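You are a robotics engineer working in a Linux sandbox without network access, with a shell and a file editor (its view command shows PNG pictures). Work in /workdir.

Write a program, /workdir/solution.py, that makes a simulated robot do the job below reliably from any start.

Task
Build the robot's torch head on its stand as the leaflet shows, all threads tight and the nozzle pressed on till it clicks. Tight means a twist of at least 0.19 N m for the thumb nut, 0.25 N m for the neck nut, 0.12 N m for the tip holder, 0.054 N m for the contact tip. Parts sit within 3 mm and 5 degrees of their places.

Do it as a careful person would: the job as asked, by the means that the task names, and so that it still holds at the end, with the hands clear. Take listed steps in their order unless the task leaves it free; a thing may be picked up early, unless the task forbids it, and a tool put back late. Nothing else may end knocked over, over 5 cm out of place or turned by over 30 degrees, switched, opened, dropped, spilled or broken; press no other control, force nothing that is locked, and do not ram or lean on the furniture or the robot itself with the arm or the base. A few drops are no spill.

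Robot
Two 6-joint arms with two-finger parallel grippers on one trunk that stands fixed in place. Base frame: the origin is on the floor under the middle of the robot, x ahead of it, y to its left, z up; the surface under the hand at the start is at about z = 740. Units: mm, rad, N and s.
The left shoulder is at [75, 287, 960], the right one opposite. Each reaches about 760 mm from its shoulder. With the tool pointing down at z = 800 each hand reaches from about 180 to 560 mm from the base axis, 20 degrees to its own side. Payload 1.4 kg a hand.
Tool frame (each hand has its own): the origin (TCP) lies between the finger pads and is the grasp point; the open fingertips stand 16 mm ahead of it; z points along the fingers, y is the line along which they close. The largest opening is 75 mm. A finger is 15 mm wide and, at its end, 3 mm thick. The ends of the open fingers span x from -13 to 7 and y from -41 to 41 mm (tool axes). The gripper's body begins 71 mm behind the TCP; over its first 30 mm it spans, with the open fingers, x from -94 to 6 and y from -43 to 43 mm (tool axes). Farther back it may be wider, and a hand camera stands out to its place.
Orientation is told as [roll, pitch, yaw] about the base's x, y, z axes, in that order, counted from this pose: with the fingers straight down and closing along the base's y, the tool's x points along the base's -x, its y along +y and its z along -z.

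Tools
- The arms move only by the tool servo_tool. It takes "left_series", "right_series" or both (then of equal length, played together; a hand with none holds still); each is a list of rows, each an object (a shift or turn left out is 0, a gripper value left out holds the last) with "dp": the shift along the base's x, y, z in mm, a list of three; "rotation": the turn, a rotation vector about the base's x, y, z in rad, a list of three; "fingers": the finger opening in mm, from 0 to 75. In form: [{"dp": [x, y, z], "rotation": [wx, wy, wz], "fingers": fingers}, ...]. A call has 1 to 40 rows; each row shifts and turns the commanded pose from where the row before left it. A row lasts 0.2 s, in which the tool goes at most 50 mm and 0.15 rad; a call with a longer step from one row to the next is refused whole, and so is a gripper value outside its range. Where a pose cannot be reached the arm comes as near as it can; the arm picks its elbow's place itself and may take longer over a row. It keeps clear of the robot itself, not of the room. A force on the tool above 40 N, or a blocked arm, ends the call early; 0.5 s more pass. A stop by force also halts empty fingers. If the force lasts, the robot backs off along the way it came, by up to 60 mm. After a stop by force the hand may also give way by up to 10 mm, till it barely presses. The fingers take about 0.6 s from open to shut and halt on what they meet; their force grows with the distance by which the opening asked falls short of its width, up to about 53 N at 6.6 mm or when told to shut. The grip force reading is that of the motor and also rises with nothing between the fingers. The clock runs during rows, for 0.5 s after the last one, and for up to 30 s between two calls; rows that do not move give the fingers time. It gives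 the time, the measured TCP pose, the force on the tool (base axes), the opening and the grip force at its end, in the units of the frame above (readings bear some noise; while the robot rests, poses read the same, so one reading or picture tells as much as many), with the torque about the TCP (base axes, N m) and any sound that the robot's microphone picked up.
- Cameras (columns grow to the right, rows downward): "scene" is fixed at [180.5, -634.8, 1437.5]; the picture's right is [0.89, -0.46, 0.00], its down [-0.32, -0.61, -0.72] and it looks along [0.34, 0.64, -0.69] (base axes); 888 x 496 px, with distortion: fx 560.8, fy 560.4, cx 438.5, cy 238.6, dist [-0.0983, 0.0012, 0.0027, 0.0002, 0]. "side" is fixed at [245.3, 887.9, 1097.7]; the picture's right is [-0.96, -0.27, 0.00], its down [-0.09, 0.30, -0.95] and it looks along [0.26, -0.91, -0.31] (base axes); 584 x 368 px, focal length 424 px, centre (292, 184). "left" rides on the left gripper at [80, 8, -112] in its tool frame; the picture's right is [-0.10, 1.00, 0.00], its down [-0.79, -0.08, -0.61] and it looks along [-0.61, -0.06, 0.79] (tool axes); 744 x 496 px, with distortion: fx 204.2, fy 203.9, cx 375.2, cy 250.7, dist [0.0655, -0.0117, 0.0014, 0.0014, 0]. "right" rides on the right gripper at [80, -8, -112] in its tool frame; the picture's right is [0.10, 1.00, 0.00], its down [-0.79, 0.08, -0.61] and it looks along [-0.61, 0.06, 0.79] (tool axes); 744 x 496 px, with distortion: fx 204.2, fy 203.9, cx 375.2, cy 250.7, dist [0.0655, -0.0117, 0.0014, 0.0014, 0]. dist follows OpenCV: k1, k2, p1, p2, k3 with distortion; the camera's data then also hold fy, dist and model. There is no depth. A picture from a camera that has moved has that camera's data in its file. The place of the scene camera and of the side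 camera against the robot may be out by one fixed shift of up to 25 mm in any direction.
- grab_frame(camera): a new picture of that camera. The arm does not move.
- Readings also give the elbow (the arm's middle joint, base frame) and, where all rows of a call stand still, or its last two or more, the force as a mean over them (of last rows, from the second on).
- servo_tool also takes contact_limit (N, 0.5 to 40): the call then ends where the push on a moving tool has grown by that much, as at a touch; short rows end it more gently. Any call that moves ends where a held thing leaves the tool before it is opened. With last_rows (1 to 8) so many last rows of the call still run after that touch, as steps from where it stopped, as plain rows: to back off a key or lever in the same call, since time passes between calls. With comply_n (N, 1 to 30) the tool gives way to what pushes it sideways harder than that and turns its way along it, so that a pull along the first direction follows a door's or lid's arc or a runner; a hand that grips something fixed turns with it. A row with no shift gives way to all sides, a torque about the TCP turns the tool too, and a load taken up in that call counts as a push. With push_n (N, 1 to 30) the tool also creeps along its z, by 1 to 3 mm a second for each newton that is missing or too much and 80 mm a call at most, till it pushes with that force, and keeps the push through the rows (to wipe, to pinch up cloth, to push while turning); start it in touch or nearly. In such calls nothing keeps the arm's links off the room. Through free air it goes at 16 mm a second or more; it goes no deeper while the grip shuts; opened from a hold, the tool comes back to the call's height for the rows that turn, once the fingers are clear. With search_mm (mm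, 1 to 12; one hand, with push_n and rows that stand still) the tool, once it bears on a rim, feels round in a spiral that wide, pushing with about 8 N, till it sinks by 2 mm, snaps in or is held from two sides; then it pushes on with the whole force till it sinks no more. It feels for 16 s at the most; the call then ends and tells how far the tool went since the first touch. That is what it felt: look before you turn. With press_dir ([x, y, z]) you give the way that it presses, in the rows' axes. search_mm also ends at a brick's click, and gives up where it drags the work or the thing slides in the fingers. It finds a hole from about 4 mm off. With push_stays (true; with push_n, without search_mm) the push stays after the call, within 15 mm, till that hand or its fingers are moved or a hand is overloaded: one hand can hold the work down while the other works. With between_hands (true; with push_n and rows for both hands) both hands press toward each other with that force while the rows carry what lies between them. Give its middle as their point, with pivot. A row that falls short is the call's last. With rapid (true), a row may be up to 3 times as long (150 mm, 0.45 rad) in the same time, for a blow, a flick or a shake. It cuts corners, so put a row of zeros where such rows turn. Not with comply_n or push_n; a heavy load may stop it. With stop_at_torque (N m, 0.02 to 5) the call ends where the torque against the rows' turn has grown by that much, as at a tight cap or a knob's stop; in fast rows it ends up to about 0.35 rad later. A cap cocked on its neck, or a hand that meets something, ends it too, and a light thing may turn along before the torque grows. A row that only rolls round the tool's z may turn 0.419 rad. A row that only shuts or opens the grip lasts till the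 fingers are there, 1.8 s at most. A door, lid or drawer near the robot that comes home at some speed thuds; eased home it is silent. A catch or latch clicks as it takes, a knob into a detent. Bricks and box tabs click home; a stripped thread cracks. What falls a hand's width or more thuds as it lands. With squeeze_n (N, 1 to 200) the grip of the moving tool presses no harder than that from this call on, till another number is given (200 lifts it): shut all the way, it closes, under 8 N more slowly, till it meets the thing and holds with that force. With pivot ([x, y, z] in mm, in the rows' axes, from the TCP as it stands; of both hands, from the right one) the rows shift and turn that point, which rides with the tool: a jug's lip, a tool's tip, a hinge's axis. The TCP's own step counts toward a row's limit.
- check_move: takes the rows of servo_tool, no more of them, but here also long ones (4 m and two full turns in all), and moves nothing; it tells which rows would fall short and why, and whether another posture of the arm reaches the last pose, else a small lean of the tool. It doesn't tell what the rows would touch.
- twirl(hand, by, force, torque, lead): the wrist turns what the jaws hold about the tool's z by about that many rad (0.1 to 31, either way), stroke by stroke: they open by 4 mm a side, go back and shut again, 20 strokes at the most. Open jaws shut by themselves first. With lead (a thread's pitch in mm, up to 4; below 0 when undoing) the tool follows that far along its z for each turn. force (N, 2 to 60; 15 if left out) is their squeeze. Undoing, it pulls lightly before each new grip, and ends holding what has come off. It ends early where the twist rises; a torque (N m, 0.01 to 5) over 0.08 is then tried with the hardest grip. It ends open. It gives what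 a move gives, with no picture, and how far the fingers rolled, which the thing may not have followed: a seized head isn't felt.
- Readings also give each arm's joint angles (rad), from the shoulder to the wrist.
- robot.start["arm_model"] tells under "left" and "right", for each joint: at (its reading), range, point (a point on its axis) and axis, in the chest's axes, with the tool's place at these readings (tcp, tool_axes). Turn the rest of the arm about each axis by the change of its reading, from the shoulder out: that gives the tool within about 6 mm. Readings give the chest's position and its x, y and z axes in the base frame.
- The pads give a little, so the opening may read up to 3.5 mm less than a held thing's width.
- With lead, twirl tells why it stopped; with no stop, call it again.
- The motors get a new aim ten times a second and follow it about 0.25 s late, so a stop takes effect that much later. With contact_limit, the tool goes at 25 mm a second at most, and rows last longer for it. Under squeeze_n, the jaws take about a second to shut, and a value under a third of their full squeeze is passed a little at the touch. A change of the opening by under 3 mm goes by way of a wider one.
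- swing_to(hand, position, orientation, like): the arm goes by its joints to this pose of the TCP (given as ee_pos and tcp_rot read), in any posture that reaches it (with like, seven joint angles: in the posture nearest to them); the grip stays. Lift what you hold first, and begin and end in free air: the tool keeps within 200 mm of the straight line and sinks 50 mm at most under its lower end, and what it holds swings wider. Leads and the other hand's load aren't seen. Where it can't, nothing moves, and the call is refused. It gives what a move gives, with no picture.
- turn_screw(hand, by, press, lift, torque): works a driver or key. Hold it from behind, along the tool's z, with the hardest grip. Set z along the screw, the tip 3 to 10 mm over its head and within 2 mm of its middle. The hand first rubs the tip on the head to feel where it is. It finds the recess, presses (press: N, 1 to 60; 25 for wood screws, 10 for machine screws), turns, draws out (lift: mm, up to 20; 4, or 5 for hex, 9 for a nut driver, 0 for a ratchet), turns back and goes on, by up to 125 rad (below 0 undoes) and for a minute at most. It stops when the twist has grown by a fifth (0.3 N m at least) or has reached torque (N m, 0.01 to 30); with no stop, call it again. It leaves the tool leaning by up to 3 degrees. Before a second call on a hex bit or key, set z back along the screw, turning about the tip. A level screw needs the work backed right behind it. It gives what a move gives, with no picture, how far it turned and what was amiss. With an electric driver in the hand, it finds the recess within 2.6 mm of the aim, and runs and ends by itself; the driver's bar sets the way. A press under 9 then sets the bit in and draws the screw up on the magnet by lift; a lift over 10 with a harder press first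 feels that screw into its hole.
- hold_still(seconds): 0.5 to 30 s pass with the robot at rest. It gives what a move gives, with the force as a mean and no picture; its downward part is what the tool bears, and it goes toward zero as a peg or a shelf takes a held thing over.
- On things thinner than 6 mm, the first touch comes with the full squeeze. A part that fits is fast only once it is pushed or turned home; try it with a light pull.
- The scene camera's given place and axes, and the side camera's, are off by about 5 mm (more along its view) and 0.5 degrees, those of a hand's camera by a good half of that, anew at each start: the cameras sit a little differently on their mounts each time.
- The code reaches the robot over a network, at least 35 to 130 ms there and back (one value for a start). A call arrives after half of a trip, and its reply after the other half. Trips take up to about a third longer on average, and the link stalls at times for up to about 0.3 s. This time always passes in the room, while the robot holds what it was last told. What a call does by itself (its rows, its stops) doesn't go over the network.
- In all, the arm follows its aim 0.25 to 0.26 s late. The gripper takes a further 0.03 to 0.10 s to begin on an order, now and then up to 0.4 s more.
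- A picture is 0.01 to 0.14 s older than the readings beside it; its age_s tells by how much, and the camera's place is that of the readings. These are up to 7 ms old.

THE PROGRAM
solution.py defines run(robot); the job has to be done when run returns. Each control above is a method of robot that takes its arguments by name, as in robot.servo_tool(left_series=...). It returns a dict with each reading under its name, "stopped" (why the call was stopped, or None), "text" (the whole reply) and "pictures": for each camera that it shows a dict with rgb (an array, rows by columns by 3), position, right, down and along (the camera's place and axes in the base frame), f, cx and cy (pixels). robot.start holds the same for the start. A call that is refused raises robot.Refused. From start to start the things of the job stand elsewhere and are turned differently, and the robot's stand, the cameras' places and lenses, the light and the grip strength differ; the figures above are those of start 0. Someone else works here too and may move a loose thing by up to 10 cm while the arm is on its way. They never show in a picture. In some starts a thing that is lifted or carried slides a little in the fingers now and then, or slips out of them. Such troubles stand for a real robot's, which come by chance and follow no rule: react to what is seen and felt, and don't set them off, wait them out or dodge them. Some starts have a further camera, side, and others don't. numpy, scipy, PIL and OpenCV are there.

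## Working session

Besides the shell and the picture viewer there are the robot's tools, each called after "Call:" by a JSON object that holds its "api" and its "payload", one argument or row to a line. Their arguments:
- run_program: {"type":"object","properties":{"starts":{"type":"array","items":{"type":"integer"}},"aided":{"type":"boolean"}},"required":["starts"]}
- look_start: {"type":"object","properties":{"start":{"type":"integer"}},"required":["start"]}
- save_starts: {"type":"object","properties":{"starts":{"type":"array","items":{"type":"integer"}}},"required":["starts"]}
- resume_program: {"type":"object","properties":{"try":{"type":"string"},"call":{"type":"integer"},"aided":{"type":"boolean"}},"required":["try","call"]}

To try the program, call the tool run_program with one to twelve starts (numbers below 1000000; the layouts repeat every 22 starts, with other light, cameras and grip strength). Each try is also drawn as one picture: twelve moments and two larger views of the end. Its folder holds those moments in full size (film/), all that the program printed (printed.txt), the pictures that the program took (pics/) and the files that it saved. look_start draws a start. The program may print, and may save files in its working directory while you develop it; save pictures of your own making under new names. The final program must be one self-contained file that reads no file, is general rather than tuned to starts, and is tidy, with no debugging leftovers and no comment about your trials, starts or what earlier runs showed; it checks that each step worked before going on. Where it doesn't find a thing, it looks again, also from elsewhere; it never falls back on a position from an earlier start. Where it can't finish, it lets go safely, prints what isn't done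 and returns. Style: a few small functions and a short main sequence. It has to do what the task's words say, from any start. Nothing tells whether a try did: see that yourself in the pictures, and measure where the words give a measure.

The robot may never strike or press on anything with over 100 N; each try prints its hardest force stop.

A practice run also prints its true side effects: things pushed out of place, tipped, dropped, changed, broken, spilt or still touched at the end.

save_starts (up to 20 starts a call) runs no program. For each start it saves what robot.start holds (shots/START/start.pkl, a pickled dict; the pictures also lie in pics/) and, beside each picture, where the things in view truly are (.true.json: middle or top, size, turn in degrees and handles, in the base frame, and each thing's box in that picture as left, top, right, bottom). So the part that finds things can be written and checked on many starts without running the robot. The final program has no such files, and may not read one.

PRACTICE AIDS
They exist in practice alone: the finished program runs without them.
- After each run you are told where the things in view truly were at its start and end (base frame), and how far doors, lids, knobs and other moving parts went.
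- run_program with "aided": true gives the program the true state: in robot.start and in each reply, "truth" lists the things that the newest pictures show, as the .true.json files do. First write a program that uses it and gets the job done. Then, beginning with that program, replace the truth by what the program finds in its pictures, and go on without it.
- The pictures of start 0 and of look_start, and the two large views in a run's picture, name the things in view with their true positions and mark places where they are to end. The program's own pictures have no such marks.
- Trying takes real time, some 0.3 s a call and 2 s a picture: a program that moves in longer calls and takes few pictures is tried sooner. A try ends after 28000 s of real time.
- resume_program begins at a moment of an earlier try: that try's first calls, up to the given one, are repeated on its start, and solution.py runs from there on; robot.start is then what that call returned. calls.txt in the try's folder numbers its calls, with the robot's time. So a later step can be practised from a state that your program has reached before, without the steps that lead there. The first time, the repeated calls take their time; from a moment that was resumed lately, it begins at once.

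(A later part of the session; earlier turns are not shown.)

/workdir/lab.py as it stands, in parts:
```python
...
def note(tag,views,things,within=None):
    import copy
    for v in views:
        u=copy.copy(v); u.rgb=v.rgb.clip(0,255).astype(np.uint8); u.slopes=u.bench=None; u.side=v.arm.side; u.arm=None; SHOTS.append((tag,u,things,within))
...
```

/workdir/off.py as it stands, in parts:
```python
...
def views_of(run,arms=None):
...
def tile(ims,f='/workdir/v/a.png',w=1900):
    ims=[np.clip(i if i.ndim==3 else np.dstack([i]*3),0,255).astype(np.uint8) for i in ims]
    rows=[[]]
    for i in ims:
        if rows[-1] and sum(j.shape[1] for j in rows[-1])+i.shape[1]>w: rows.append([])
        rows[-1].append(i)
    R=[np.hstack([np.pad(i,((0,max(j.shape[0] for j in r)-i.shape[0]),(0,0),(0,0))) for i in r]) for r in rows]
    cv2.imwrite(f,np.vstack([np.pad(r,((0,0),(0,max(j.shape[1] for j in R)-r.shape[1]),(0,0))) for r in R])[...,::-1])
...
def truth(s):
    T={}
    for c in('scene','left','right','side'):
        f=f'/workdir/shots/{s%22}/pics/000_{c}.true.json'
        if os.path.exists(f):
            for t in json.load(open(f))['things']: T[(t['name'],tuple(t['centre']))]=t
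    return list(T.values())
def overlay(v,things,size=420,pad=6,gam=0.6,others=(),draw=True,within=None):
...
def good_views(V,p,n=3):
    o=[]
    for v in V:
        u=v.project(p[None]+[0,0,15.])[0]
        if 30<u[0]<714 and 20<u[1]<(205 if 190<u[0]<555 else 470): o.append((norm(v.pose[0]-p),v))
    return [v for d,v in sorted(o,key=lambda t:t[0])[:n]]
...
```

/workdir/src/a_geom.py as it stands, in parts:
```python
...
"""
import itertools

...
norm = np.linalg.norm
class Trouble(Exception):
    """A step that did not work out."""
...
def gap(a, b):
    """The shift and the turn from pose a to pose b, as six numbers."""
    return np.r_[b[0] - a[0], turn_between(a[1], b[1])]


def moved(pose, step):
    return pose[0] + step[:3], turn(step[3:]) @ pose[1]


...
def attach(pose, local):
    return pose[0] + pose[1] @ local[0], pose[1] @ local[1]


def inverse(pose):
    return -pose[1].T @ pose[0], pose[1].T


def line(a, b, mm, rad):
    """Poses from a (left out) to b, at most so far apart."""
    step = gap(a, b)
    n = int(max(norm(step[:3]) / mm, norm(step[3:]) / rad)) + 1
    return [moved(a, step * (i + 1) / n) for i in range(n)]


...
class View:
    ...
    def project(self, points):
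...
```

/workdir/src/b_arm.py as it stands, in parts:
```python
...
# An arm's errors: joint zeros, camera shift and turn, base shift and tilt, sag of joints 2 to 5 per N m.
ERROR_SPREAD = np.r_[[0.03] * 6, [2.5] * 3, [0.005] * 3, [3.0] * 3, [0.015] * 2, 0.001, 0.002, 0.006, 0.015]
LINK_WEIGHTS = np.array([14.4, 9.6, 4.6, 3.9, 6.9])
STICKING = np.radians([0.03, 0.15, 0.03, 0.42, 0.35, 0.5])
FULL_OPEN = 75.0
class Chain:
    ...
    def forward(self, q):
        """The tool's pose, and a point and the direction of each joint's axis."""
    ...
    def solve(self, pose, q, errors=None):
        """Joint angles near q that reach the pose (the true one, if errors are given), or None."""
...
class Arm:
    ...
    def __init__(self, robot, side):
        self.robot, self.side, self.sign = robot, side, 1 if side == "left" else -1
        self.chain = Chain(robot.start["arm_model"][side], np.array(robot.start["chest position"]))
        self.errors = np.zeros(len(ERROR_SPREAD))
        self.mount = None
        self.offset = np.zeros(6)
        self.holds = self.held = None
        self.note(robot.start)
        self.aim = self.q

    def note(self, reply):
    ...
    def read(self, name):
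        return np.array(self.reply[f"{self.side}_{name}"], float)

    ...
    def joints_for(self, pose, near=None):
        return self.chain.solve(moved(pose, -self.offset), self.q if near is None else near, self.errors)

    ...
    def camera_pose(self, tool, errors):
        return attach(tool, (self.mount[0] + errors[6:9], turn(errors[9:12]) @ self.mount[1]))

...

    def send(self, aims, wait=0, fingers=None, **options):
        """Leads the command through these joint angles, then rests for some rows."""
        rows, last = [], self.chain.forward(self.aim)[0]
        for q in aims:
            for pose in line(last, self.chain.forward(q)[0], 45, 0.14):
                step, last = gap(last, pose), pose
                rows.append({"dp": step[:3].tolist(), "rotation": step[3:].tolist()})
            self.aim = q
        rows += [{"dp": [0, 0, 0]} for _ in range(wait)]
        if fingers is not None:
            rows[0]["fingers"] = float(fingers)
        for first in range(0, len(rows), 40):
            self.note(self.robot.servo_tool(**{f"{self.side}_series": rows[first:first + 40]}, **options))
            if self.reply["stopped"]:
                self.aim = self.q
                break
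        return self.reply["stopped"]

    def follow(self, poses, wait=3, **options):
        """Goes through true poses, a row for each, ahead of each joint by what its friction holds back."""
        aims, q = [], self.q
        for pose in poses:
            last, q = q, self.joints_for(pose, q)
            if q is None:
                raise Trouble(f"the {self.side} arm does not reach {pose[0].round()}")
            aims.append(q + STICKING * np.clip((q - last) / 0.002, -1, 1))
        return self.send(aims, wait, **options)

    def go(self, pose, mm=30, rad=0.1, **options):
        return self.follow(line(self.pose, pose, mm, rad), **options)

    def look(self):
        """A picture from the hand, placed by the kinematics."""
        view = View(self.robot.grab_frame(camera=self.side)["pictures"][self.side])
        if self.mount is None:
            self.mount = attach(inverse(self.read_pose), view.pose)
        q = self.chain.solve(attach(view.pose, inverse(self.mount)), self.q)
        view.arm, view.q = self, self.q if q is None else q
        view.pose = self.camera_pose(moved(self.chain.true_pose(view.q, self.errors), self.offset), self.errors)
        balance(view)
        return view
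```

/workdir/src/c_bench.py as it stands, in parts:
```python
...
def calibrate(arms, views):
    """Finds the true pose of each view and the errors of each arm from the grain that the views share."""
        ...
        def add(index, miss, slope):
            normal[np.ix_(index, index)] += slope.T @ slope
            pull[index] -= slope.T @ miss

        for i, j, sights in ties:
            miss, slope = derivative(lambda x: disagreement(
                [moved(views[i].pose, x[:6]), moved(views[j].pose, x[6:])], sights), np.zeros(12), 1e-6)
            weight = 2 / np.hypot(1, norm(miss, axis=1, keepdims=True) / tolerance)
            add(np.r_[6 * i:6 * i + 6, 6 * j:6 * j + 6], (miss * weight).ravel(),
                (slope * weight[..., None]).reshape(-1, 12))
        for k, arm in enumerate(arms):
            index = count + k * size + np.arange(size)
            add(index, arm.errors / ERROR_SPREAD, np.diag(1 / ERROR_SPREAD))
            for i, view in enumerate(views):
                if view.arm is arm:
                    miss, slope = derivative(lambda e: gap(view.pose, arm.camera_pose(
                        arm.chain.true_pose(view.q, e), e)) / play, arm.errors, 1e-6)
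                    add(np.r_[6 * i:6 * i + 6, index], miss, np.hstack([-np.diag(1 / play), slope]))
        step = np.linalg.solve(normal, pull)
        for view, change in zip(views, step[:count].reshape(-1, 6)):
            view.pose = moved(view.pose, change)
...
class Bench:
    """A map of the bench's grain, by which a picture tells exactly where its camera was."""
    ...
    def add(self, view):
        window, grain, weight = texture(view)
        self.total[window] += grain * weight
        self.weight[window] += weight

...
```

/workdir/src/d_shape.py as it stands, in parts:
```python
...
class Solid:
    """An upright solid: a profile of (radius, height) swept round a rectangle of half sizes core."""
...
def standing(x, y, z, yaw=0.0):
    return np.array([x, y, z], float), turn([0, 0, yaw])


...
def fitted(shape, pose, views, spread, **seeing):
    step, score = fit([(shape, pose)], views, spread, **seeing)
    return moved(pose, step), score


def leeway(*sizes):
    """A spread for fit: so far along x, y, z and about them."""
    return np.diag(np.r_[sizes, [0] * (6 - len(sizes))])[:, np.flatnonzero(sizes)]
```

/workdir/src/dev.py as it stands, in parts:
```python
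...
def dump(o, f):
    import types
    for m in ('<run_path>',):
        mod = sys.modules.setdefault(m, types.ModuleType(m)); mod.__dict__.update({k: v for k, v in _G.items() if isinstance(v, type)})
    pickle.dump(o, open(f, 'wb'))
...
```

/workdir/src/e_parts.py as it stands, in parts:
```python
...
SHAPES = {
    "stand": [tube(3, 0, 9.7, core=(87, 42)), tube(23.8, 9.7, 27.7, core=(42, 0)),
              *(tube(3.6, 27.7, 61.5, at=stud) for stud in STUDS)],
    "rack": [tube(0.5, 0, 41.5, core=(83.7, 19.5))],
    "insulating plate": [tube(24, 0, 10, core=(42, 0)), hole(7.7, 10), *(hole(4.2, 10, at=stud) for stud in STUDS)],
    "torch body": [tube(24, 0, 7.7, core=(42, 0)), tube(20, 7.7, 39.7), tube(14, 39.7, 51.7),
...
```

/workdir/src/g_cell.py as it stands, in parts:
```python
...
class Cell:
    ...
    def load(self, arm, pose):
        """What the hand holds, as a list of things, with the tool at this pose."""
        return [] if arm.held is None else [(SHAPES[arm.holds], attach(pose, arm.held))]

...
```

Call:
{"api": "resume_program", "payload": {
  "try": "025_start2",
  "call": 388
}}

```text
start 2: the program ran to its end; ended at 771 s after 29 calls; force stops 0; side effects: none; picture: runs/026_start2/film.png
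truly, at the start (base frame, mm): insulating plate middle [276.0, 270.0, 745.0], turned 108.0 degrees; torch body middle [542.0, 234.0, 766.0], turned 31.0 degrees; rubber boot middle [641.0, 386.0, 755.0], turned 47.0 degrees; torch neck middle [570.0, -105.0, 808.0], turned -90.0 degrees; wire liner middle [570.0, -165.0, 768.0], turned -90.0 degrees; insulator sleeve middle [421.0, -171.0, 747.0], turned -28.0 degrees; gas diffuser middle [563.0, 102.0, 746.0], turned -148.0 degrees; thumb nut middle [582.0, 495.0, 749.0], turned -35.0 degrees; thumb nut middle [391.0, 100.0, 749.0], turned 23.0 degrees; neck nut middle [493.0, -252.0, 749.0], turned 111.0 degrees; tip holder middle [492.0, -79.0, 758.0], turned 58.0 degrees; contact tip middle [570.0, -220.0, 791.0], turned -90.0 degrees; gas nozzle middle [368.0, -26.0, 777.0], turned 160.0 degrees
truly, at the end (base frame, mm): insulating plate middle [490.0, 49.0, 773.0], turned 90.0 degrees; torch body middle [490.0, 50.0, 804.0], turned 90.0 degrees; rubber boot middle [641.0, 386.0, 755.0], turned 47.0 degrees; torch neck middle [570.0, -105.0, 808.0], turned -90.0 degrees; wire liner middle [570.0, -165.0, 768.0], turned -90.0 degrees; insulator sleeve middle [421.0, -171.0, 747.0], turned -28.0 degrees; gas diffuser middle [563.0, 102.0, 746.0], turned -148.0 degrees; thumb nut middle [582.0, 495.0, 749.0], turned -35.0 degrees; thumb nut middle [490.0, 100.0, 795.0], turned 84.0 degrees; neck nut middle [493.0, -252.0, 749.0], turned 111.0 degrees; tip holder middle [492.0, -79.0, 758.0], turned 58.0 degrees; contact tip middle [570.0, -220.0, 791.0], turned -90.0 degrees; gas nozzle middle [368.0, -26.0, 777.0], turned 160.0 degrees; leaflet middle [806.0, 17.0, 873.0], turned -86.0 degrees
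same [511.2 104.1 873. ] [490.68 105.37 865.99] [] 6.16
same [511.9 103.6 872.8] [490.68 105.37 865.99] [] 11.35
same [510.8 103.4 871.6] [490.68 105.37 865.99] [] 15.68
same [512.  103.1 873.4] [490.68 105.37 865.99] [] 21.57
small [509.6 103.6 871.3] [487.2  106.78 863.85] [] 25.6
small [510.  102.  871.5] [487.2  106.78 863.85] [] 28.73
small [509.9 102.5 871.6] [487.2  106.78 863.85] [] 31.83
small [510.1 102.6 871.9] [487.2  106.78 863.85] [] 34.98
round [509.7 101.5 871.1] [493.96 106.07 867.43] [] 41.81
round [509.6 102.1 871.7] [493.96 106.07 867.43] [] 47.33
round [509.6 101.5 871.4] [493.96 106.07 867.43] [] 54.24
round [508.9 102.1 871.9] [493.96 106.07 867.43] [] 59.33
state x calls 417
```

```bash
cd /workdir && cat > t13.py <<'EOF'
exec(open('off.py').read())
st=load('/tmp/st_h.pkl'); L=st['arms'][0]; a0=L.aim
log=pickle.load(open(f'runs/026_start2/log.pkl','rb'))
cmd=L.chain.forward(a0)[0]; print(L.read_pose[0],cmd[0],log[0][2]['left_ee_pos'],log[0][2]['left_tcp_rot'],L.reply['left_tcp_rot'])
for n,k,r in log[1:8]:
    if n!='servo_tool' or 'left_series' not in k: continue
    rows=k['left_series']
    for row in rows: cmd=moved(cmd,np.r_[row.get('dp',[0,0,0]),row.get('rotation',[0,0,0])])
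    L.note(r); qa=L.chain.solve(cmd,L.q)
    print(len(rows),'f' if 'fingers' in rows[0] else ' ',L.opening,gap(L.read_pose,cmd)[:3],np.degrees(qa-L.q),L.q,r['text'])
print(L.chain.range)
EOF
python3 t13.py | head -42
```

```text
[497.6 105.9 807.7] [490.2  105.19 805.23] [521.4, 96.6, 814.8] [0.04, -0.6, -1.899] [-0.031, -0.55, -1.89]
6   32.0 [-23.69   6.97  -7.03] [  0.91 -11.17  22.51  -9.24   2.85  -2.33] [ 0.28  1.19  0.39  1.5   0.92 -1.54] clock: 635.7
left_ee_pos: [544.0, 90.3, 882.2]
left_tcp_rot: [0.05, -0.651, -1.859]
left_wrist_force: [0.7, -0.3, 0.2]
left_mean force: [-0.45, -0.1, 0.53]
left_ft_torque: [-0.01, -0.06, 0.02]
left_opening: 32.0
left_grasp_force: 0.1
left_joint angles: [0.284, 1.185, 0.0, 0.405, 1.491, 0.922, -1.536]
left_elbow: [314.6, 227.3, 1059.2]
right_ee_pos: [286.8, -417.1, 982.2]
right_tcp_rot: [-0.014, -0.071, -0.186]
right_wrist_force: [-0.2, 0.0, 0.4]
right_mean force: [-0.36, -0.02, -0.3]
right_ft_torque: [-0.01, 0.0, -0.01]
right_opening: 9.6
right_grasp_force: 0.0
right_joint angles: [-0.436, 0.031, 0.0, 1.775, 1.264, 1.567, -0.25]
right_elbow: [86.9, -310.8, 1222.2]
left joints allow a turn about the tool's z of: [0.524, 0.0]
chest position: [-0.0, -0.1, 960.0]
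chest axes: [[1.0, 0.0, 0.0], [0.0, 1.0, 0.0], [0.0, 0.0, 1.0]]
5   32.0 [-18.01   5.81  -8.07] [ 1.29 -6.11 12.34 -5.6   3.82 -2.49] [ 0.3   1.    0.77  1.38  0.97 -1.57] clock: 637.2
left_ee_pos: [512.7, 100.0, 875.5]
left_tcp_rot: [-0.014, -0.601, -1.862]
left_wrist_force: [-5.4, 1.5, -0.5]
left_mean force: [-2.6, 0.61, -0.86]
left_ft_torque: [-0.01, 0.1, 0.03]
left_opening: 32.0
left_grasp_force: 0.0
left_joint angles: [0.3, 1.0, 0.0, 0.775, 1.377, 0.97, -1.571]
left_elbow: [290.6, 229.1, 1103.9]
right_ee_pos: [286.8, -417.1, 982.3]
right_tcp_rot: [-0.014, -0.071, -0.186]
right_wrist_force: [-0.7, 1.1, -0.3]
right_mean force: [-0.52, 0.18, -0.12]
right_ft_torque: [0.0, -0.02, -0.02]
right_opening: 9.6
right_grasp_force: 0.1
right_joint angles: [-0.436, 0.031, 0.0, 1.775, 1.264, 1.567, -0.25]
right_elbow: [86.9, -310.8, 1222.2]
```

```bash
cd /workdir && cat > t13.py <<'EOF'
exec(open('off.py').read())
log=pickle.load(open(f'runs/025_start2/log.pkl','rb'))
rows=[row for n,k,r in log[1:] if n=='servo_tool' for row in k['left_series']]
dp=np.array([r['dp'] for r in rows],float); w=np.array([r.get('rotation',[0,0,0]) for r in rows],float)
print(len(rows),dp.sum(0))
for d in(0,1,2): print(d,(dp.round(d)-dp).sum(0))
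for d in(2,3,4): print(d,(w.round(d)-w).sum(0))
print(dp[:40].round(3))
EOF
python3 t13.py | head -52; ls -a runs/025_start2
```

```text
708 [ 0.45 -0.35 -4.14]
0 [-24.45  24.35 -47.86]
1 [5.55 2.75 1.24]
2 [ 0.18  0.18 -0.07]
2 [ 0.13  0.22 -0.01]
3 [0.02 0.02 0.02]
4 [-0.  0.  0.]
[[ 1.51  0.59  1.42]
 [ 1.51  0.59  1.42]
 [-0.75 -0.05 -0.24]
 [-0.65  0.13 -0.23]
 [-0.65  0.04 -0.21]
 [-0.64 -0.05 -0.2 ]
 [-0.63 -0.14 -0.18]
 [-0.61 -0.23 -0.16]
 [-0.58 -0.31 -0.14]
 [-0.54 -0.39 -0.13]
 [-0.49 -0.46 -0.11]
 [-0.44 -0.53 -0.1 ]
 [-3.53  0.86 -2.18]
 [-0.66 -0.4  -1.01]
 [-0.24 -0.59 -0.  ]
 [-0.18 -0.6   0.04]
 [-0.11 -0.6   0.08]
 [-0.04 -0.6   0.12]
 [ 0.03 -0.58  0.17]
 [ 0.1  -0.56  0.22]
 [ 0.18 -0.53  0.26]
 [ 0.25 -0.49  0.31]
 [ 0.33 -0.45  0.35]
 [ 0.48 -0.24  0.38]
 [-0.5  -1.94 -0.02]
 [ 0.    0.    0.  ]
 [ 0.    0.    0.  ]
 [ 0.    0.    0.  ]
 [ 0.    0.    0.  ]
 [-2.3  -0.57 -1.43]
 [ 0.    0.    0.  ]
 [ 0.    0.    0.  ]
 [ 0.    0.    0.  ]
 [ 2.7   0.39  1.08]
 [ 2.7   0.39  1.08]
 [-1.22 -1.01 -0.7 ]
 [-0.16  0.69 -0.22]
 [-0.15  0.56 -0.17]
 [-0.07  0.6  -0.12]
 [ 0.01  0.63 -0.08]]
.
..
calls.txt
film
film.png
log.pkl
pics
printed.txt
solution.py
```

```bash
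cd /workdir && for d in runs/007*; do echo $d $(stat -c %y $d/pics/* | sort | head -1 | cut -c12-19) $(stat -c %y $d/pics/* | sort | tail -1| cut -c12-19) $(stat -c %y $d/log.pkl $d/film.png| cut -c12-19); done; nproc; free -g; df -h /workdir | tail -1; du -sh runs
```

```text
runs/007_start14 00:00:00 00:00:00 17:56:04 00:00:00
runs/007_start16 00:00:00 00:00:00 17:56:04 00:00:00
runs/007_start19 00:00:00 00:00:00 17:56:58 00:00:00
runs/007_start2 00:00:00 00:00:00 17:56:04 00:00:00
runs/007_start25 00:00:00 00:00:00 17:56:00 00:00:00
runs/007_start4 00:00:00 00:00:00 17:56:47 00:00:00
runs/007_start6 00:00:00 00:00:00 17:56:47 00:00:00
runs/007_start9 00:00:00 00:00:00 17:56:57 00:00:00
2
               total        used        free      shared  buff/cache   available
Mem:               3           0           3           0           0           3
Swap:              0           0           0
/dev/vda        252G  3.4G   78G   5% /
913M	runs
```

```bash
cd /workdir
ls runs/025_start2/pics | head -8; head -12 runs/025_start2/calls.txt; grep -c . runs/025_start2/calls.txt; ls runs/007_start2/pics | head; head -8 runs/007_start2/calls.txt; cat runs/025_start2/pics/$(ls runs/025_start2/pics | tail -2 | head -1) | head -30; rm -f runs/0{03,04,05,06,08,11,12,13,15,16,17,18}*/log.pkl; python3 - <<'EOF'
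exec(open('/workdir/off.py').read())
st=load('/tmp/st_s2.pkl'); L=st['arms'][0]; print(L.chain.range,L.chain.base,L.chain.points)
for s in range(22):
    T=truth(s); n=[t for t in T if t['name']=='torch neck'][0]['centre']
    print(s,n[1]+155,max(t['centre'][0] for t in T if t['name'] in SHAPES),min(t['centre'][0] for t in T if t['name'] in SHAPES),min(t['centre'][1] for t in T),max(t['centre'][1] for t in T),len(T))
for s in (2,4,6,9,14,16,19,25):
    A=load(f'/tmp/cal{s}.pkl')[0]
    for a in A: print(s,np.degrees(a.errors[:6]).round(1),a.errors[6:9].round(1),np.degrees(a.errors[9:12]).round(1),a.errors[12:15].round(1),np.degrees(a.errors[15:]).round(2))
EOF
```

```text
328_left.json
328_left.png
335_left.json
335_left.png
342_left.json
342_left.png
348_left.json
348_left.png
1 2.2 s servo_tool
2 4.4 s servo_tool
3 5.9 s servo_tool
4 6.0 s grab_frame
5 8.6 s servo_tool
6 8.6 s grab_frame
7 12.5 s servo_tool
8 12.5 s grab_frame
9 15.9 s servo_tool
10 15.9 s grab_frame
11 20.4 s servo_tool
12 20.4 s grab_frame
388
000_left.json
000_left.png
000_right.json
000_right.png
000_scene.json
000_scene.png
000_side.json
000_side.png
005_left.json
005_left.png
1 2.2 s servo_tool
2 4.4 s servo_tool
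3 5.9 s servo_tool
4 6.0 s grab_frame
5 8.6 s servo_tool
6 8.6 s grab_frame
7 12.5 s servo_tool
8 12.5 s grab_frame
{"position": [443.1, -9.6, 873.8], "right": [-0.8898, 0.4454, 0.0993], "down": [0.2755, 0.3508, 0.895], "along": [0.3638, 0.8238, -0.4348], "f": 204.2, "cx": 375.2, "cy": 250.7, "fy": 203.9, "dist": [0.0655, -0.0117, 0.0014, 0.0014, 0], "model": "radial", "age_s": 0.033}[[-2.58  3.02]
 [-1.54  2.06]
 [ 0.03  3.05]
 [-1.54  1.54]
 [ 0.03  3.11]
 [-2.06  2.06]] [ 60.  299.9 919.1] [[  60.   299.9  919.1]
 [  76.6  311.1  960. ]
 [  93.7  322.6 1223.2]
 [ 302.7  463.8 1219.9]
 [ 335.1  485.7 1145.7]
 [ 302.1  463.7 1110.6]]
0 0.0 616.0 287.0 -338.0 435.0 13
1 150.0 632.0 327.0 -253.0 609.0 13
2 50.0 641.0 276.0 -252.0 495.0 13
3 0.0 614.0 309.0 -373.0 485.0 13
4 -50.0 654.0 256.0 -424.0 372.0 13
5 100.0 697.0 343.0 -170.0 552.0 13
6 50.0 690.0 324.0 -269.0 417.0 13
7 150.0 649.0 338.0 -239.0 574.0 13
8 0.0 705.0 291.0 -288.0 483.0 13
9 150.0 752.0 378.0 -261.0 565.0 13
10 50.0 637.0 297.0 -413.0 413.0 13
11 50.0 637.0 334.0 -245.0 453.0 13
12 50.0 570.0 273.0 -370.0 370.0 13
13 50.0 631.0 317.0 -282.0 423.0 13
14 50.0 658.0 368.0 -373.0 472.0 13
15 -50.0 634.0 351.0 -451.0 371.0 13
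16 -50.0 753.0 317.0 -320.0 433.0 13
17 150.0 682.0 324.0 -214.0 560.0 13
18 100.0 622.0 369.0 -293.0 444.0 13
19 50.0 662.0 250.0 -302.0 500.0 13
20 150.0 713.0 383.0 -141.0 593.0 13
21 50.0 685.0 331.0 -327.0 426.0 13
2 [ 0.4  0.6 -0.3 -1.4  1.3  1.8] [ 2.6 -2.3 -0.5] [-0.1  0.2  0. ] [-0.2 -0.7  0.5] [ 0.02 -0.9   0.01  0.    0.56  0.86]
2 [-0.4  0.9 -0.  -0.9 -0.4  0.7] [ 2.8 -0.5 -1.3] [-0.1 -0.1  0. ] [0.2 0.7 0.4] [-0.   -1.19  0.01 -0.01  0.65  0.63]
4 [-1.   1.  -0.6  3.7  1.8 -1.2] [1.6 1.4 0.1] [-0.2  0.2 -0. ] [ 0.7  0.2 -1.9] [ 0.06 -0.95  0.01  0.01  0.66  0.72]
4 [ 1.4  0.5  0.  -1.6 -0.9 -1.1] [-0.9 -0.9  4.4] [-0.2  0.1 -0. ] [-0.7 -0.2  1.5] [ 0.05 -0.77  0.02 -0.02  0.54  0.83]
6 [-1.4  1.2 -0.2  2.1 -0.5 -1.9] [ 0.1  0.8 -0.6] [-0.1  0.1  0. ] [ 0.9  1.2 -0.6] [-0.   -1.37  0.01  0.05  0.57  0.81]
6 [ 1.9  0.1 -0.1 -1.9  1.6  3. ] [1.6 2.4 0.9] [-0.2  0.1  0. ] [-0.9 -1.2  0.5] [ 0.15 -0.71  0.03  0.02  0.52  0.79]
9 [ 0.8  1.3 -0.1  1.8  0.9 -2.9] [-5.1  2.3  5.3] [-0.4  0.1  0. ] [-0.3 -0.3  0.9] [-0.07 -1.36  0.01  0.02  0.58  0.71]
9 [-0.2  0.8 -0.8  4.5  1.4 -0.3] [ 2.3 -0.5 -0.6] [-0.1 -0.2  0. ] [ 0.3  0.3 -1.2] [ 0.09 -0.65  0.02 -0.03  0.67  0.64]
14 [-1.3  0.6  0.2 -3.2  0.7  1.6] [ 1.  -0.  -0.8] [ 0.3 -0.2 -0. ] [0.7 2.4 5.5] [ 0.1  -0.85  0.01  0.06  0.49  0.81]
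14 [ 1.2  0.5 -1.9 -4.5 -0.3  2.1] [-1.5  2.3  0.6] [ 0.1  0.1 -0. ] [-0.7 -2.4 -3.3] [-0.13 -0.65  0.03 -0.05  0.47  0.74]
16 [ 1.9  0.7 -1.7 -4.2  0.5 -0.8] [-3.3 -1.8  4.1] [ 0.  -0.2  0.1] [-1.  -0.9 -2.7] [-0.14 -0.79  0.02 -0.06  0.48  0.52]
16 [-1.6  1.4 -0.8 -1.   1.9 -2.5] [-3.1  0.8  3.4] [-0.1 -0.  -0.1] [1.  0.9 2.2] [ 0.12 -1.38  0.    0.1   0.57  0.8 ]
19 [ 2.2  0.7 -1.2 -4.   0.2 -0.3] [ 1.7 -1.3 -1.2] [0.  0.1 0. ] [-1.2 -1.   0.4] [-0.2  -0.94  0.02  0.05  0.43  0.73]
19 [-1.8  0.3  0.2  0.1  0.8 -3.6] [1.1 0.7 1.3] [-0.3 -0.3 -0.1] [1.2 1.  0.7] [ 0.   -0.7   0.01  0.01  0.56  0.87]
25 [0.1 0.6 0.4 0.4 0.1 1.2] [-0.9  0.8  5.7] [ 0.1 -0.1 -0.1] [-0.2  2.8  0.3] [ 0.01 -1.04  0.01  0.    0.63  0.68]
25 [-0.5  0.3  0.   1.3 -1.6  4.6] [ 4.7 -0.6 -4.7] [-0.  -0.2  0.1] [ 0.2 -2.8 -1.3] [-0.07 -0.77  0.02 -0.01  0.65  0.9 ]
```

```bash
cd /workdir && python3 - <<'EOF'
s=open('src/b_arm.py').read()
a=s.index('    def send(self'); b=s.index('    def look(self')
s=s[:a]+'''    def send(self, aims, wait=0, fingers=None, **options):
        """Leads the command through these joint angles, then rests for some rows; tells why it stopped, if it did."""
        rows = []
        for q in aims:
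            for pose in line(self.command, self.chain.forward(q)[0], 45, 0.14):
                step = gap(self.command, pose)
                rows.append({"dp": step[:3].round(1).tolist(), "rotation": step[3:].round(3).tolist()})
                self.command = moved(self.command, np.r_[rows[-1]["dp"], rows[-1]["rotation"]])
        rows += [{"dp": [0, 0, 0]} for _ in range(wait)]
        if fingers is not None:
            rows[0]["fingers"] = float(fingers)
        for first in range(0, len(rows), 40):
            self.note(self.robot.servo_tool(**{f"{self.side}_series": rows[first:first + 40]}, **options))
            if self.reply["stopped"]:
                self.command = self.read_pose
                break
        return self.reply["stopped"]

    def grip(self, opening, squeeze=200):
        self.send([], 1, fingers=min(opening, FULL_OPEN), squeeze_n=squeeze)

    def follow(self, poses, wait=3, **options):
        """Goes through true poses, a row for each, ahead of each joint by what its friction holds back."""
        aims, q = [], self.q
        for pose in poses:
            last, q = q, self.joints_for(pose, q)
            if q is None:
                raise Trouble(f"the {self.side} arm does not reach {pose[0].round()}")
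            aims.append(q + STICKING * np.clip((q - last) / 0.002, -1, 1))
        return self.send(aims, wait, **options)

    def go(self, pose, mm=12, rad=0.1, **options):
        return self.follow(line(self.pose, pose, mm, rad), **options)

    def settle(self, goal, within=1.0, tries=3):
        """Brings the free hand to the pose, and learns from each miss where its command stands."""
        for attempt in range(tries):
            miss = gap(self.pose, goal)
            if norm(miss[:3]) < within and norm(miss[3:]) < 0.025:
                return
            if attempt and norm(miss[:3]) < 25:
                self.command = moved(self.command, -0.4 * miss)
            self.go(goal)

'''+s[b:]
s=s.replace("        self.aim = self.q\n","        self.command = self.read_pose\n")
s=s.replace("self.errors = np.zeros(len(ERROR_SPREAD))","self.errors = USUAL_ERRORS")
s=s.replace("""ERROR_SPREAD = np.r_[[0.03] * 6, [2.5] * 3, [0.005] * 3, [3.0] * 3, [0.015] * 2, 0.001, 0.002, 0.006, 0.015]
""","""USUAL_ERRORS = np.radians(np.r_[0, 0.7, [0] * 14, -0.9, 0.015, 0.01, 0.56, 0.76])
ERROR_SPREAD = np.r_[0.03, 0.012, 0.015, 0.05, 0.025, 0.04, [2.8] * 3, [0.004] * 3, [2.5] * 3, 0.004, 0.008,
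                     0.0003, 0.0007, 0.002, 0.003]
""")
open('src/b_arm.py','w').write(s)
s=open('src/c_bench.py').read()
s=s.replace("add(index, arm.errors / ERROR_SPREAD,","add(index, (arm.errors - USUAL_ERRORS) / ERROR_SPREAD,")
open('src/c_bench.py','w').write(s)
EOF
cat > cal.py <<'EOF'
exec(open('off.py').read())
ims=[]
for s in map(int,sys.argv[1:]):
    t=time.time(); arms,V=views_of(f'007_start{s}'); V=calibrate(arms,V); B=Bench(V); 
    print(s,len(V),round(time.time()-t,1))
    for a in arms:
        a.robot=None; print('  ',np.degrees(a.errors[:6]).round(1),a.errors[6:9].round(1),np.degrees(a.errors[9:12]).round(1),a.errors[12:15].round(1),np.degrees(a.errors[15:]).round(2))
    dump((arms,V,B),f'/tmp/cal{s}.pkl')
    for a in arms:
        W=[v for v in V if v.arm is a]; m=np.median([v.rgb for v in W],axis=0); u=W[0]; tool=attach(u.pose,inverse(a.camera_pose(standing(0,0,0),a.errors)))
        import copy; u=copy.copy(u); u.rgb=m
        for y in(37.5,-37.5):
            p=u.project(attach(tool,(np.array([6,y,16.]),np.eye(3)))[0][None])[0]; S=8
            im=cv2.warpAffine(255*(m/255).clip(0,1)**0.6,np.array([[S,0,-S*(p[0]-14)],[0,S,-S*(p[1]-14)]]),(224,224),flags=cv2.INTER_CUBIC); cv2.circle(im,(112,112),2,(255,0,0),-1); ims.append(im[::-1,::-1])
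tile(ims,w=1800)
EOF
python3 cal.py 2 4 6 9 14 16 19 25
```

```text
2 20 24.6
   [ 0.5  0.7 -0.3 -1.3  1.3  1.9] [ 2.6 -2.4 -0.8] [-0.1  0.2  0. ] [-0.2 -0.4 -0.4] [-0.02 -0.92  0.01  0.    0.57  0.79]
   [-0.4  0.9 -0.1 -1.  -0.4  0.7] [ 2.8 -0.6 -1.6] [-0.1 -0.1  0. ] [0.2 0.4 0.9] [-0.03 -1.17  0.01  0.    0.61  0.73]
4 20 23.5
   [-1.1  0.9 -0.5  3.7  1.8 -1.2] [ 1.4  1.4 -0. ] [-0.2  0.2 -0. ] [ 0.5  0.1 -1.9] [ 0.06 -0.95  0.01  0.01  0.65  0.78]
   [ 1.5  0.6 -0.1 -1.7 -0.9 -1.1] [-0.8 -1.   4.6] [-0.2  0.1  0. ] [-0.5 -0.1  1.7] [ 0.05 -0.8   0.02 -0.    0.57  0.81]
6 20 22.1
   [-1.5  1.1 -0.1  2.2 -0.5 -1.9] [ 0.1  0.7 -0.6] [-0.1  0.1  0. ] [ 0.7  1.2 -1.3] [-0.02 -1.37  0.01  0.02  0.6   0.79]
   [ 2.   0.3 -0.1 -1.9  1.6  3. ] [1.6 2.5 0.9] [-0.1  0.1 -0. ] [-0.7 -1.2  0.7] [ 0.18 -0.77  0.02  0.01  0.6   0.79]
9 20 22.7
   [ 0.8  1.3 -0.2  1.9  1.  -2.9] [-5.2  2.3  5.4] [-0.3  0.1 -0. ] [-0.2 -0.3  1.1] [-0.05 -1.33  0.01  0.01  0.58  0.79]
   [-0.2  0.8 -0.9  4.5  1.4 -0.3] [ 2.1 -0.5 -0.5] [-0.1 -0.2  0. ] [ 0.2  0.3 -1.5] [ 0.1  -0.66  0.02 -0.    0.65  0.77]
14 20 21.6
   [-1.4  0.5  0.3 -3.   0.7  1.6] [ 0.9  0.  -1.2] [ 0.3 -0.2 -0. ] [0.5 2.3 4.3] [ 0.1  -0.85  0.01  0.02  0.55  0.76]
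   [ 1.3  0.7 -1.9 -4.8 -0.3  2.1] [-1.3  2.1  0.9] [ 0.1  0.1 -0. ] [-0.5 -2.3 -1.4] [-0.17 -0.68  0.02 -0.02  0.54  0.76]
16 20 21.2
   [ 2.   0.7 -1.7 -4.3  0.5 -0.8] [-3.2 -1.7  4.3] [ 0.  -0.2  0. ] [-0.7 -1.  -1.7] [-0.1  -0.79  0.02 -0.03  0.5   0.73]
   [-1.7  1.3 -0.4 -1.   1.9 -2.5] [-3.1  0.9  3.2] [-0.1 -0.  -0. ] [0.7 1.  1.9] [ 0.12 -1.39  0.01  0.02  0.65  0.77]
19 20 22.0
   [ 2.3  0.9 -0.9 -4.1  0.2 -0.3] [ 1.9 -1.5 -1.4] [0.  0.1 0. ] [-0.9 -0.9  0.9] [-0.21 -0.96  0.01  0.    0.52  0.78]
   [-1.9  0.4  0.1  0.1  0.7 -3.7] [1.1 0.9 1.4] [-0.3 -0.2 -0.1] [0.9 0.9 1. ] [ 0.01 -0.71  0.01  0.    0.62  0.82]
25 20 21.9
   [0.1 0.5 0.4 0.4 0.1 1.2] [-1.   0.8  6.1] [ 0.1 -0.1 -0. ] [-0.1  2.8  0.7] [ 0.03 -0.98  0.02  0.01  0.62  0.78]
   [-0.5  0.3 -0.   1.3 -1.6  4.7] [ 4.9 -0.8 -4.5] [-0.  -0.2  0.1] [ 0.1 -2.8 -1.1] [-0.07 -0.74  0.02  0.01  0.65  0.81]
```

View /workdir/v/a.png

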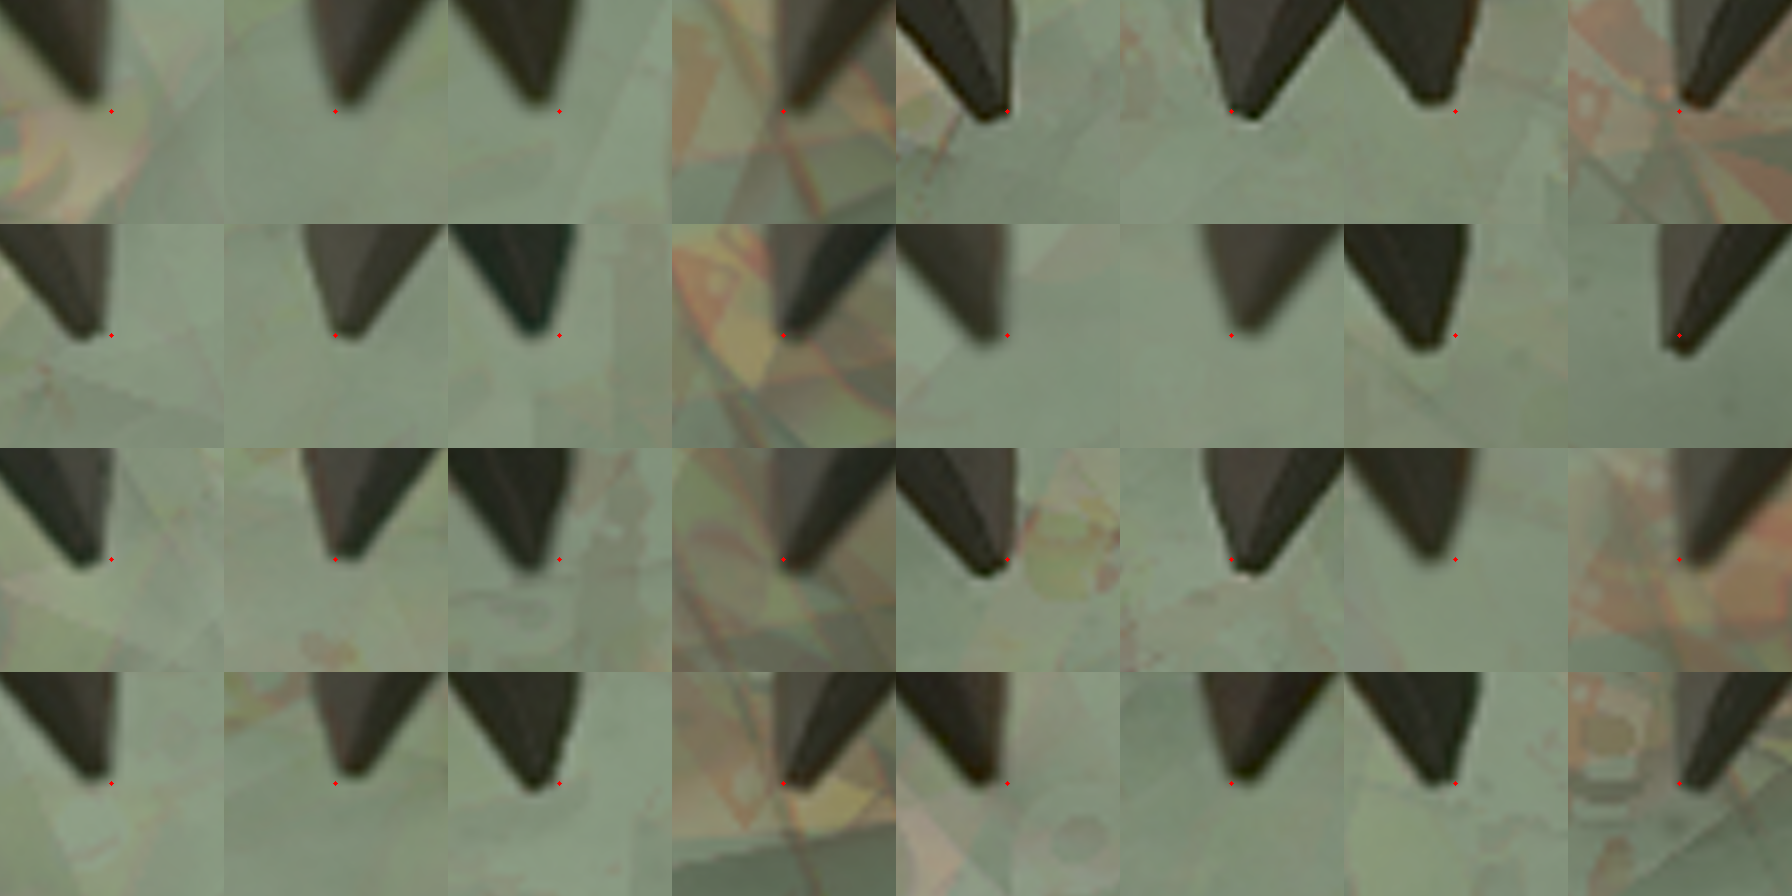

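```bash
cd /workdir && cat > src/e_parts.py <<'EOF'


# ---------------------------------------------------------------- the parts

def tube(radius, low, high, **more):
    return Solid([(radius, low), (radius, high)], **more)


def hole(radius, height, **more):
    return tube(radius, height - 0.01, height, **more)


@dataclass
class Part:
    """A thing on the bench. Heights on the stand are those of its foot over the bench."""
    name: str
    shape: list
    low: float = 0          # the fingertips' height over its foot
    width: float = 0        # between the fingers
    entry: float = 0        # where it first meets what is built
    seat: float = 0         # where it ends
    thread: float = 0       # how far over the seat its thread takes
    lead: float = 0         # the thread's pitch
    stud: float = 0         # its place along the stand
    period: float = 0       # the turn after which it looks the same; 0 if it is round
    pose: tuple = None

    @property
    def height(self):
        return max(solid.heights[-1] for solid in self.shape)

    @property
    def thing(self):
        return self.shape, self.pose


def kit():
    """The stand, the rack, and the parts in the leaflet's order."""
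    studs = [(50, 0), (-50, 0)]
    thumb_nut = [tube(7.5, 0, 8), tube(11.8, 8, 17.5, bore=4.25)]
    return [
        Part("stand", [tube(3, 0, 9.7, core=(87, 42)), tube(23.8, 9.7, 27.7, core=(42, 0)),
                       *(tube(3.6, 27.7, 61.5, at=stud) for stud in studs)], period=np.pi),
        Part("rack", [tube(0.5, 0, 41.5, core=(83.7, 19.5))], period=np.pi),
        Part("insulating plate", [tube(24, 0, 10, core=(42, 0)), hole(7.7, 10), *(hole(4.2, 10, at=s) for s in studs)],
             low=2, width=48, entry=61.5, seat=27.7, period=np.pi),
        Part("torch body", [tube(24, 0, 7.7, core=(42, 0)), tube(20, 7.7, 39.7), tube(14, 39.7, 51.7),
                            hole(0.4, 51.7, core=(6.7, 6.7)), *(hole(4.2, 7.7, at=s) for s in studs)],
             low=18, width=40, entry=61.5, seat=37.7, period=np.pi),
        *(Part("thumb nut", thumb_nut, low=6, width=23.6, entry=61.5, seat=45.2, thread=7.6, lead=1.25, stud=x)
          for x, _ in studs),
        Part("rubber boot", [tube(25.3, 0, 29.7, bore=20.7)], low=12, width=50.6, entry=77.4, seat=45.4),
        Part("torch neck", [tube(0.4, 0, 18, core=(6.3, 6.3)), tube(12, 18, 21.5), tube(8.75, 21.5, 63),
                            tube(6.5, 63, 77), tube(4.75, 77, 88, bore=3)],
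             low=36, width=17.5, entry=89.4, seat=71.4, period=np.pi / 2),
        Part("neck nut", [tube(18.7, 0, 18.4, bore=9.2)], low=4, width=37.4, entry=120, seat=78, thread=8, lead=1.5),
        Part("wire liner", [tube(2, 0, 38), tube(4.15, 38, 48)], low=40, width=8.3, entry=159.4, seat=121.4),
        Part("insulator sleeve", [tube(14.4, 0, 2.7), tube(11.6, 2.7, 13.7, bore=7.2)],
             low=4.5, width=23.2, entry=148.4, seat=134.4),
        Part("tip holder", [tube(8.2, 0, 23.8), tube(5, 23.8, 35.6, bore=3)],
             low=8, width=16.4, entry=169.4, seat=148.4, thread=8, lead=1.0),
        Part("gas diffuser", [tube(9.9, 0, 11.3, bore=5.7)], low=2, width=19.8, entry=184, seat=172.2),
        Part("contact tip", [tube(2.7, 0, 7), Solid([(4.75, 7), (4.75, 24), (2.5, 31)])],
             low=11, width=9.5, entry=184, seat=177, thread=5, lead=1.0),
        Part("gas nozzle", [Solid([(14.2, 0), (14.2, 47), (9.6, 73.8)], bore=7.7)],
             low=28, width=28.4, entry=183.5, seat=137.1),
    ]
EOF
sed -i 's/^import itertools$/import itertools\nfrom dataclasses import dataclass/' src/a_geom.py
python3 - <<'EOF'
exec(open('/workdir/off.py').read())
K={p.name:p for p in kit()}; ims=[]
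for s in (4,6):
    arms,V,B=load(f'/tmp/cal{s}.pkl')
    for t in truth(s):
        if t['name'] in('thumb nut','tip holder','contact tip','torch neck','wire liner','gas diffuser','insulator sleeve','neck nut','gas nozzle','rubber boot'):
            p=standing(*t['centre'][:2],t['foot_top_z'][0],np.radians(t['yaw'])); W=good_views(V,p[0],3)
            O=[([tube(0.5,0,42,core=(30,30))],standing(*p[0][:2],740))] if t['foot_top_z'][0]>741 else ()
            p=fitted(K[t['name']].shape,p,W,leeway(5,5),others=O)[0]
            ims.append(overlay(W[0],[(K[t['name']].shape,p)],310,draw=False))
tile(ims)
EOF
```

```text
(no output)
```

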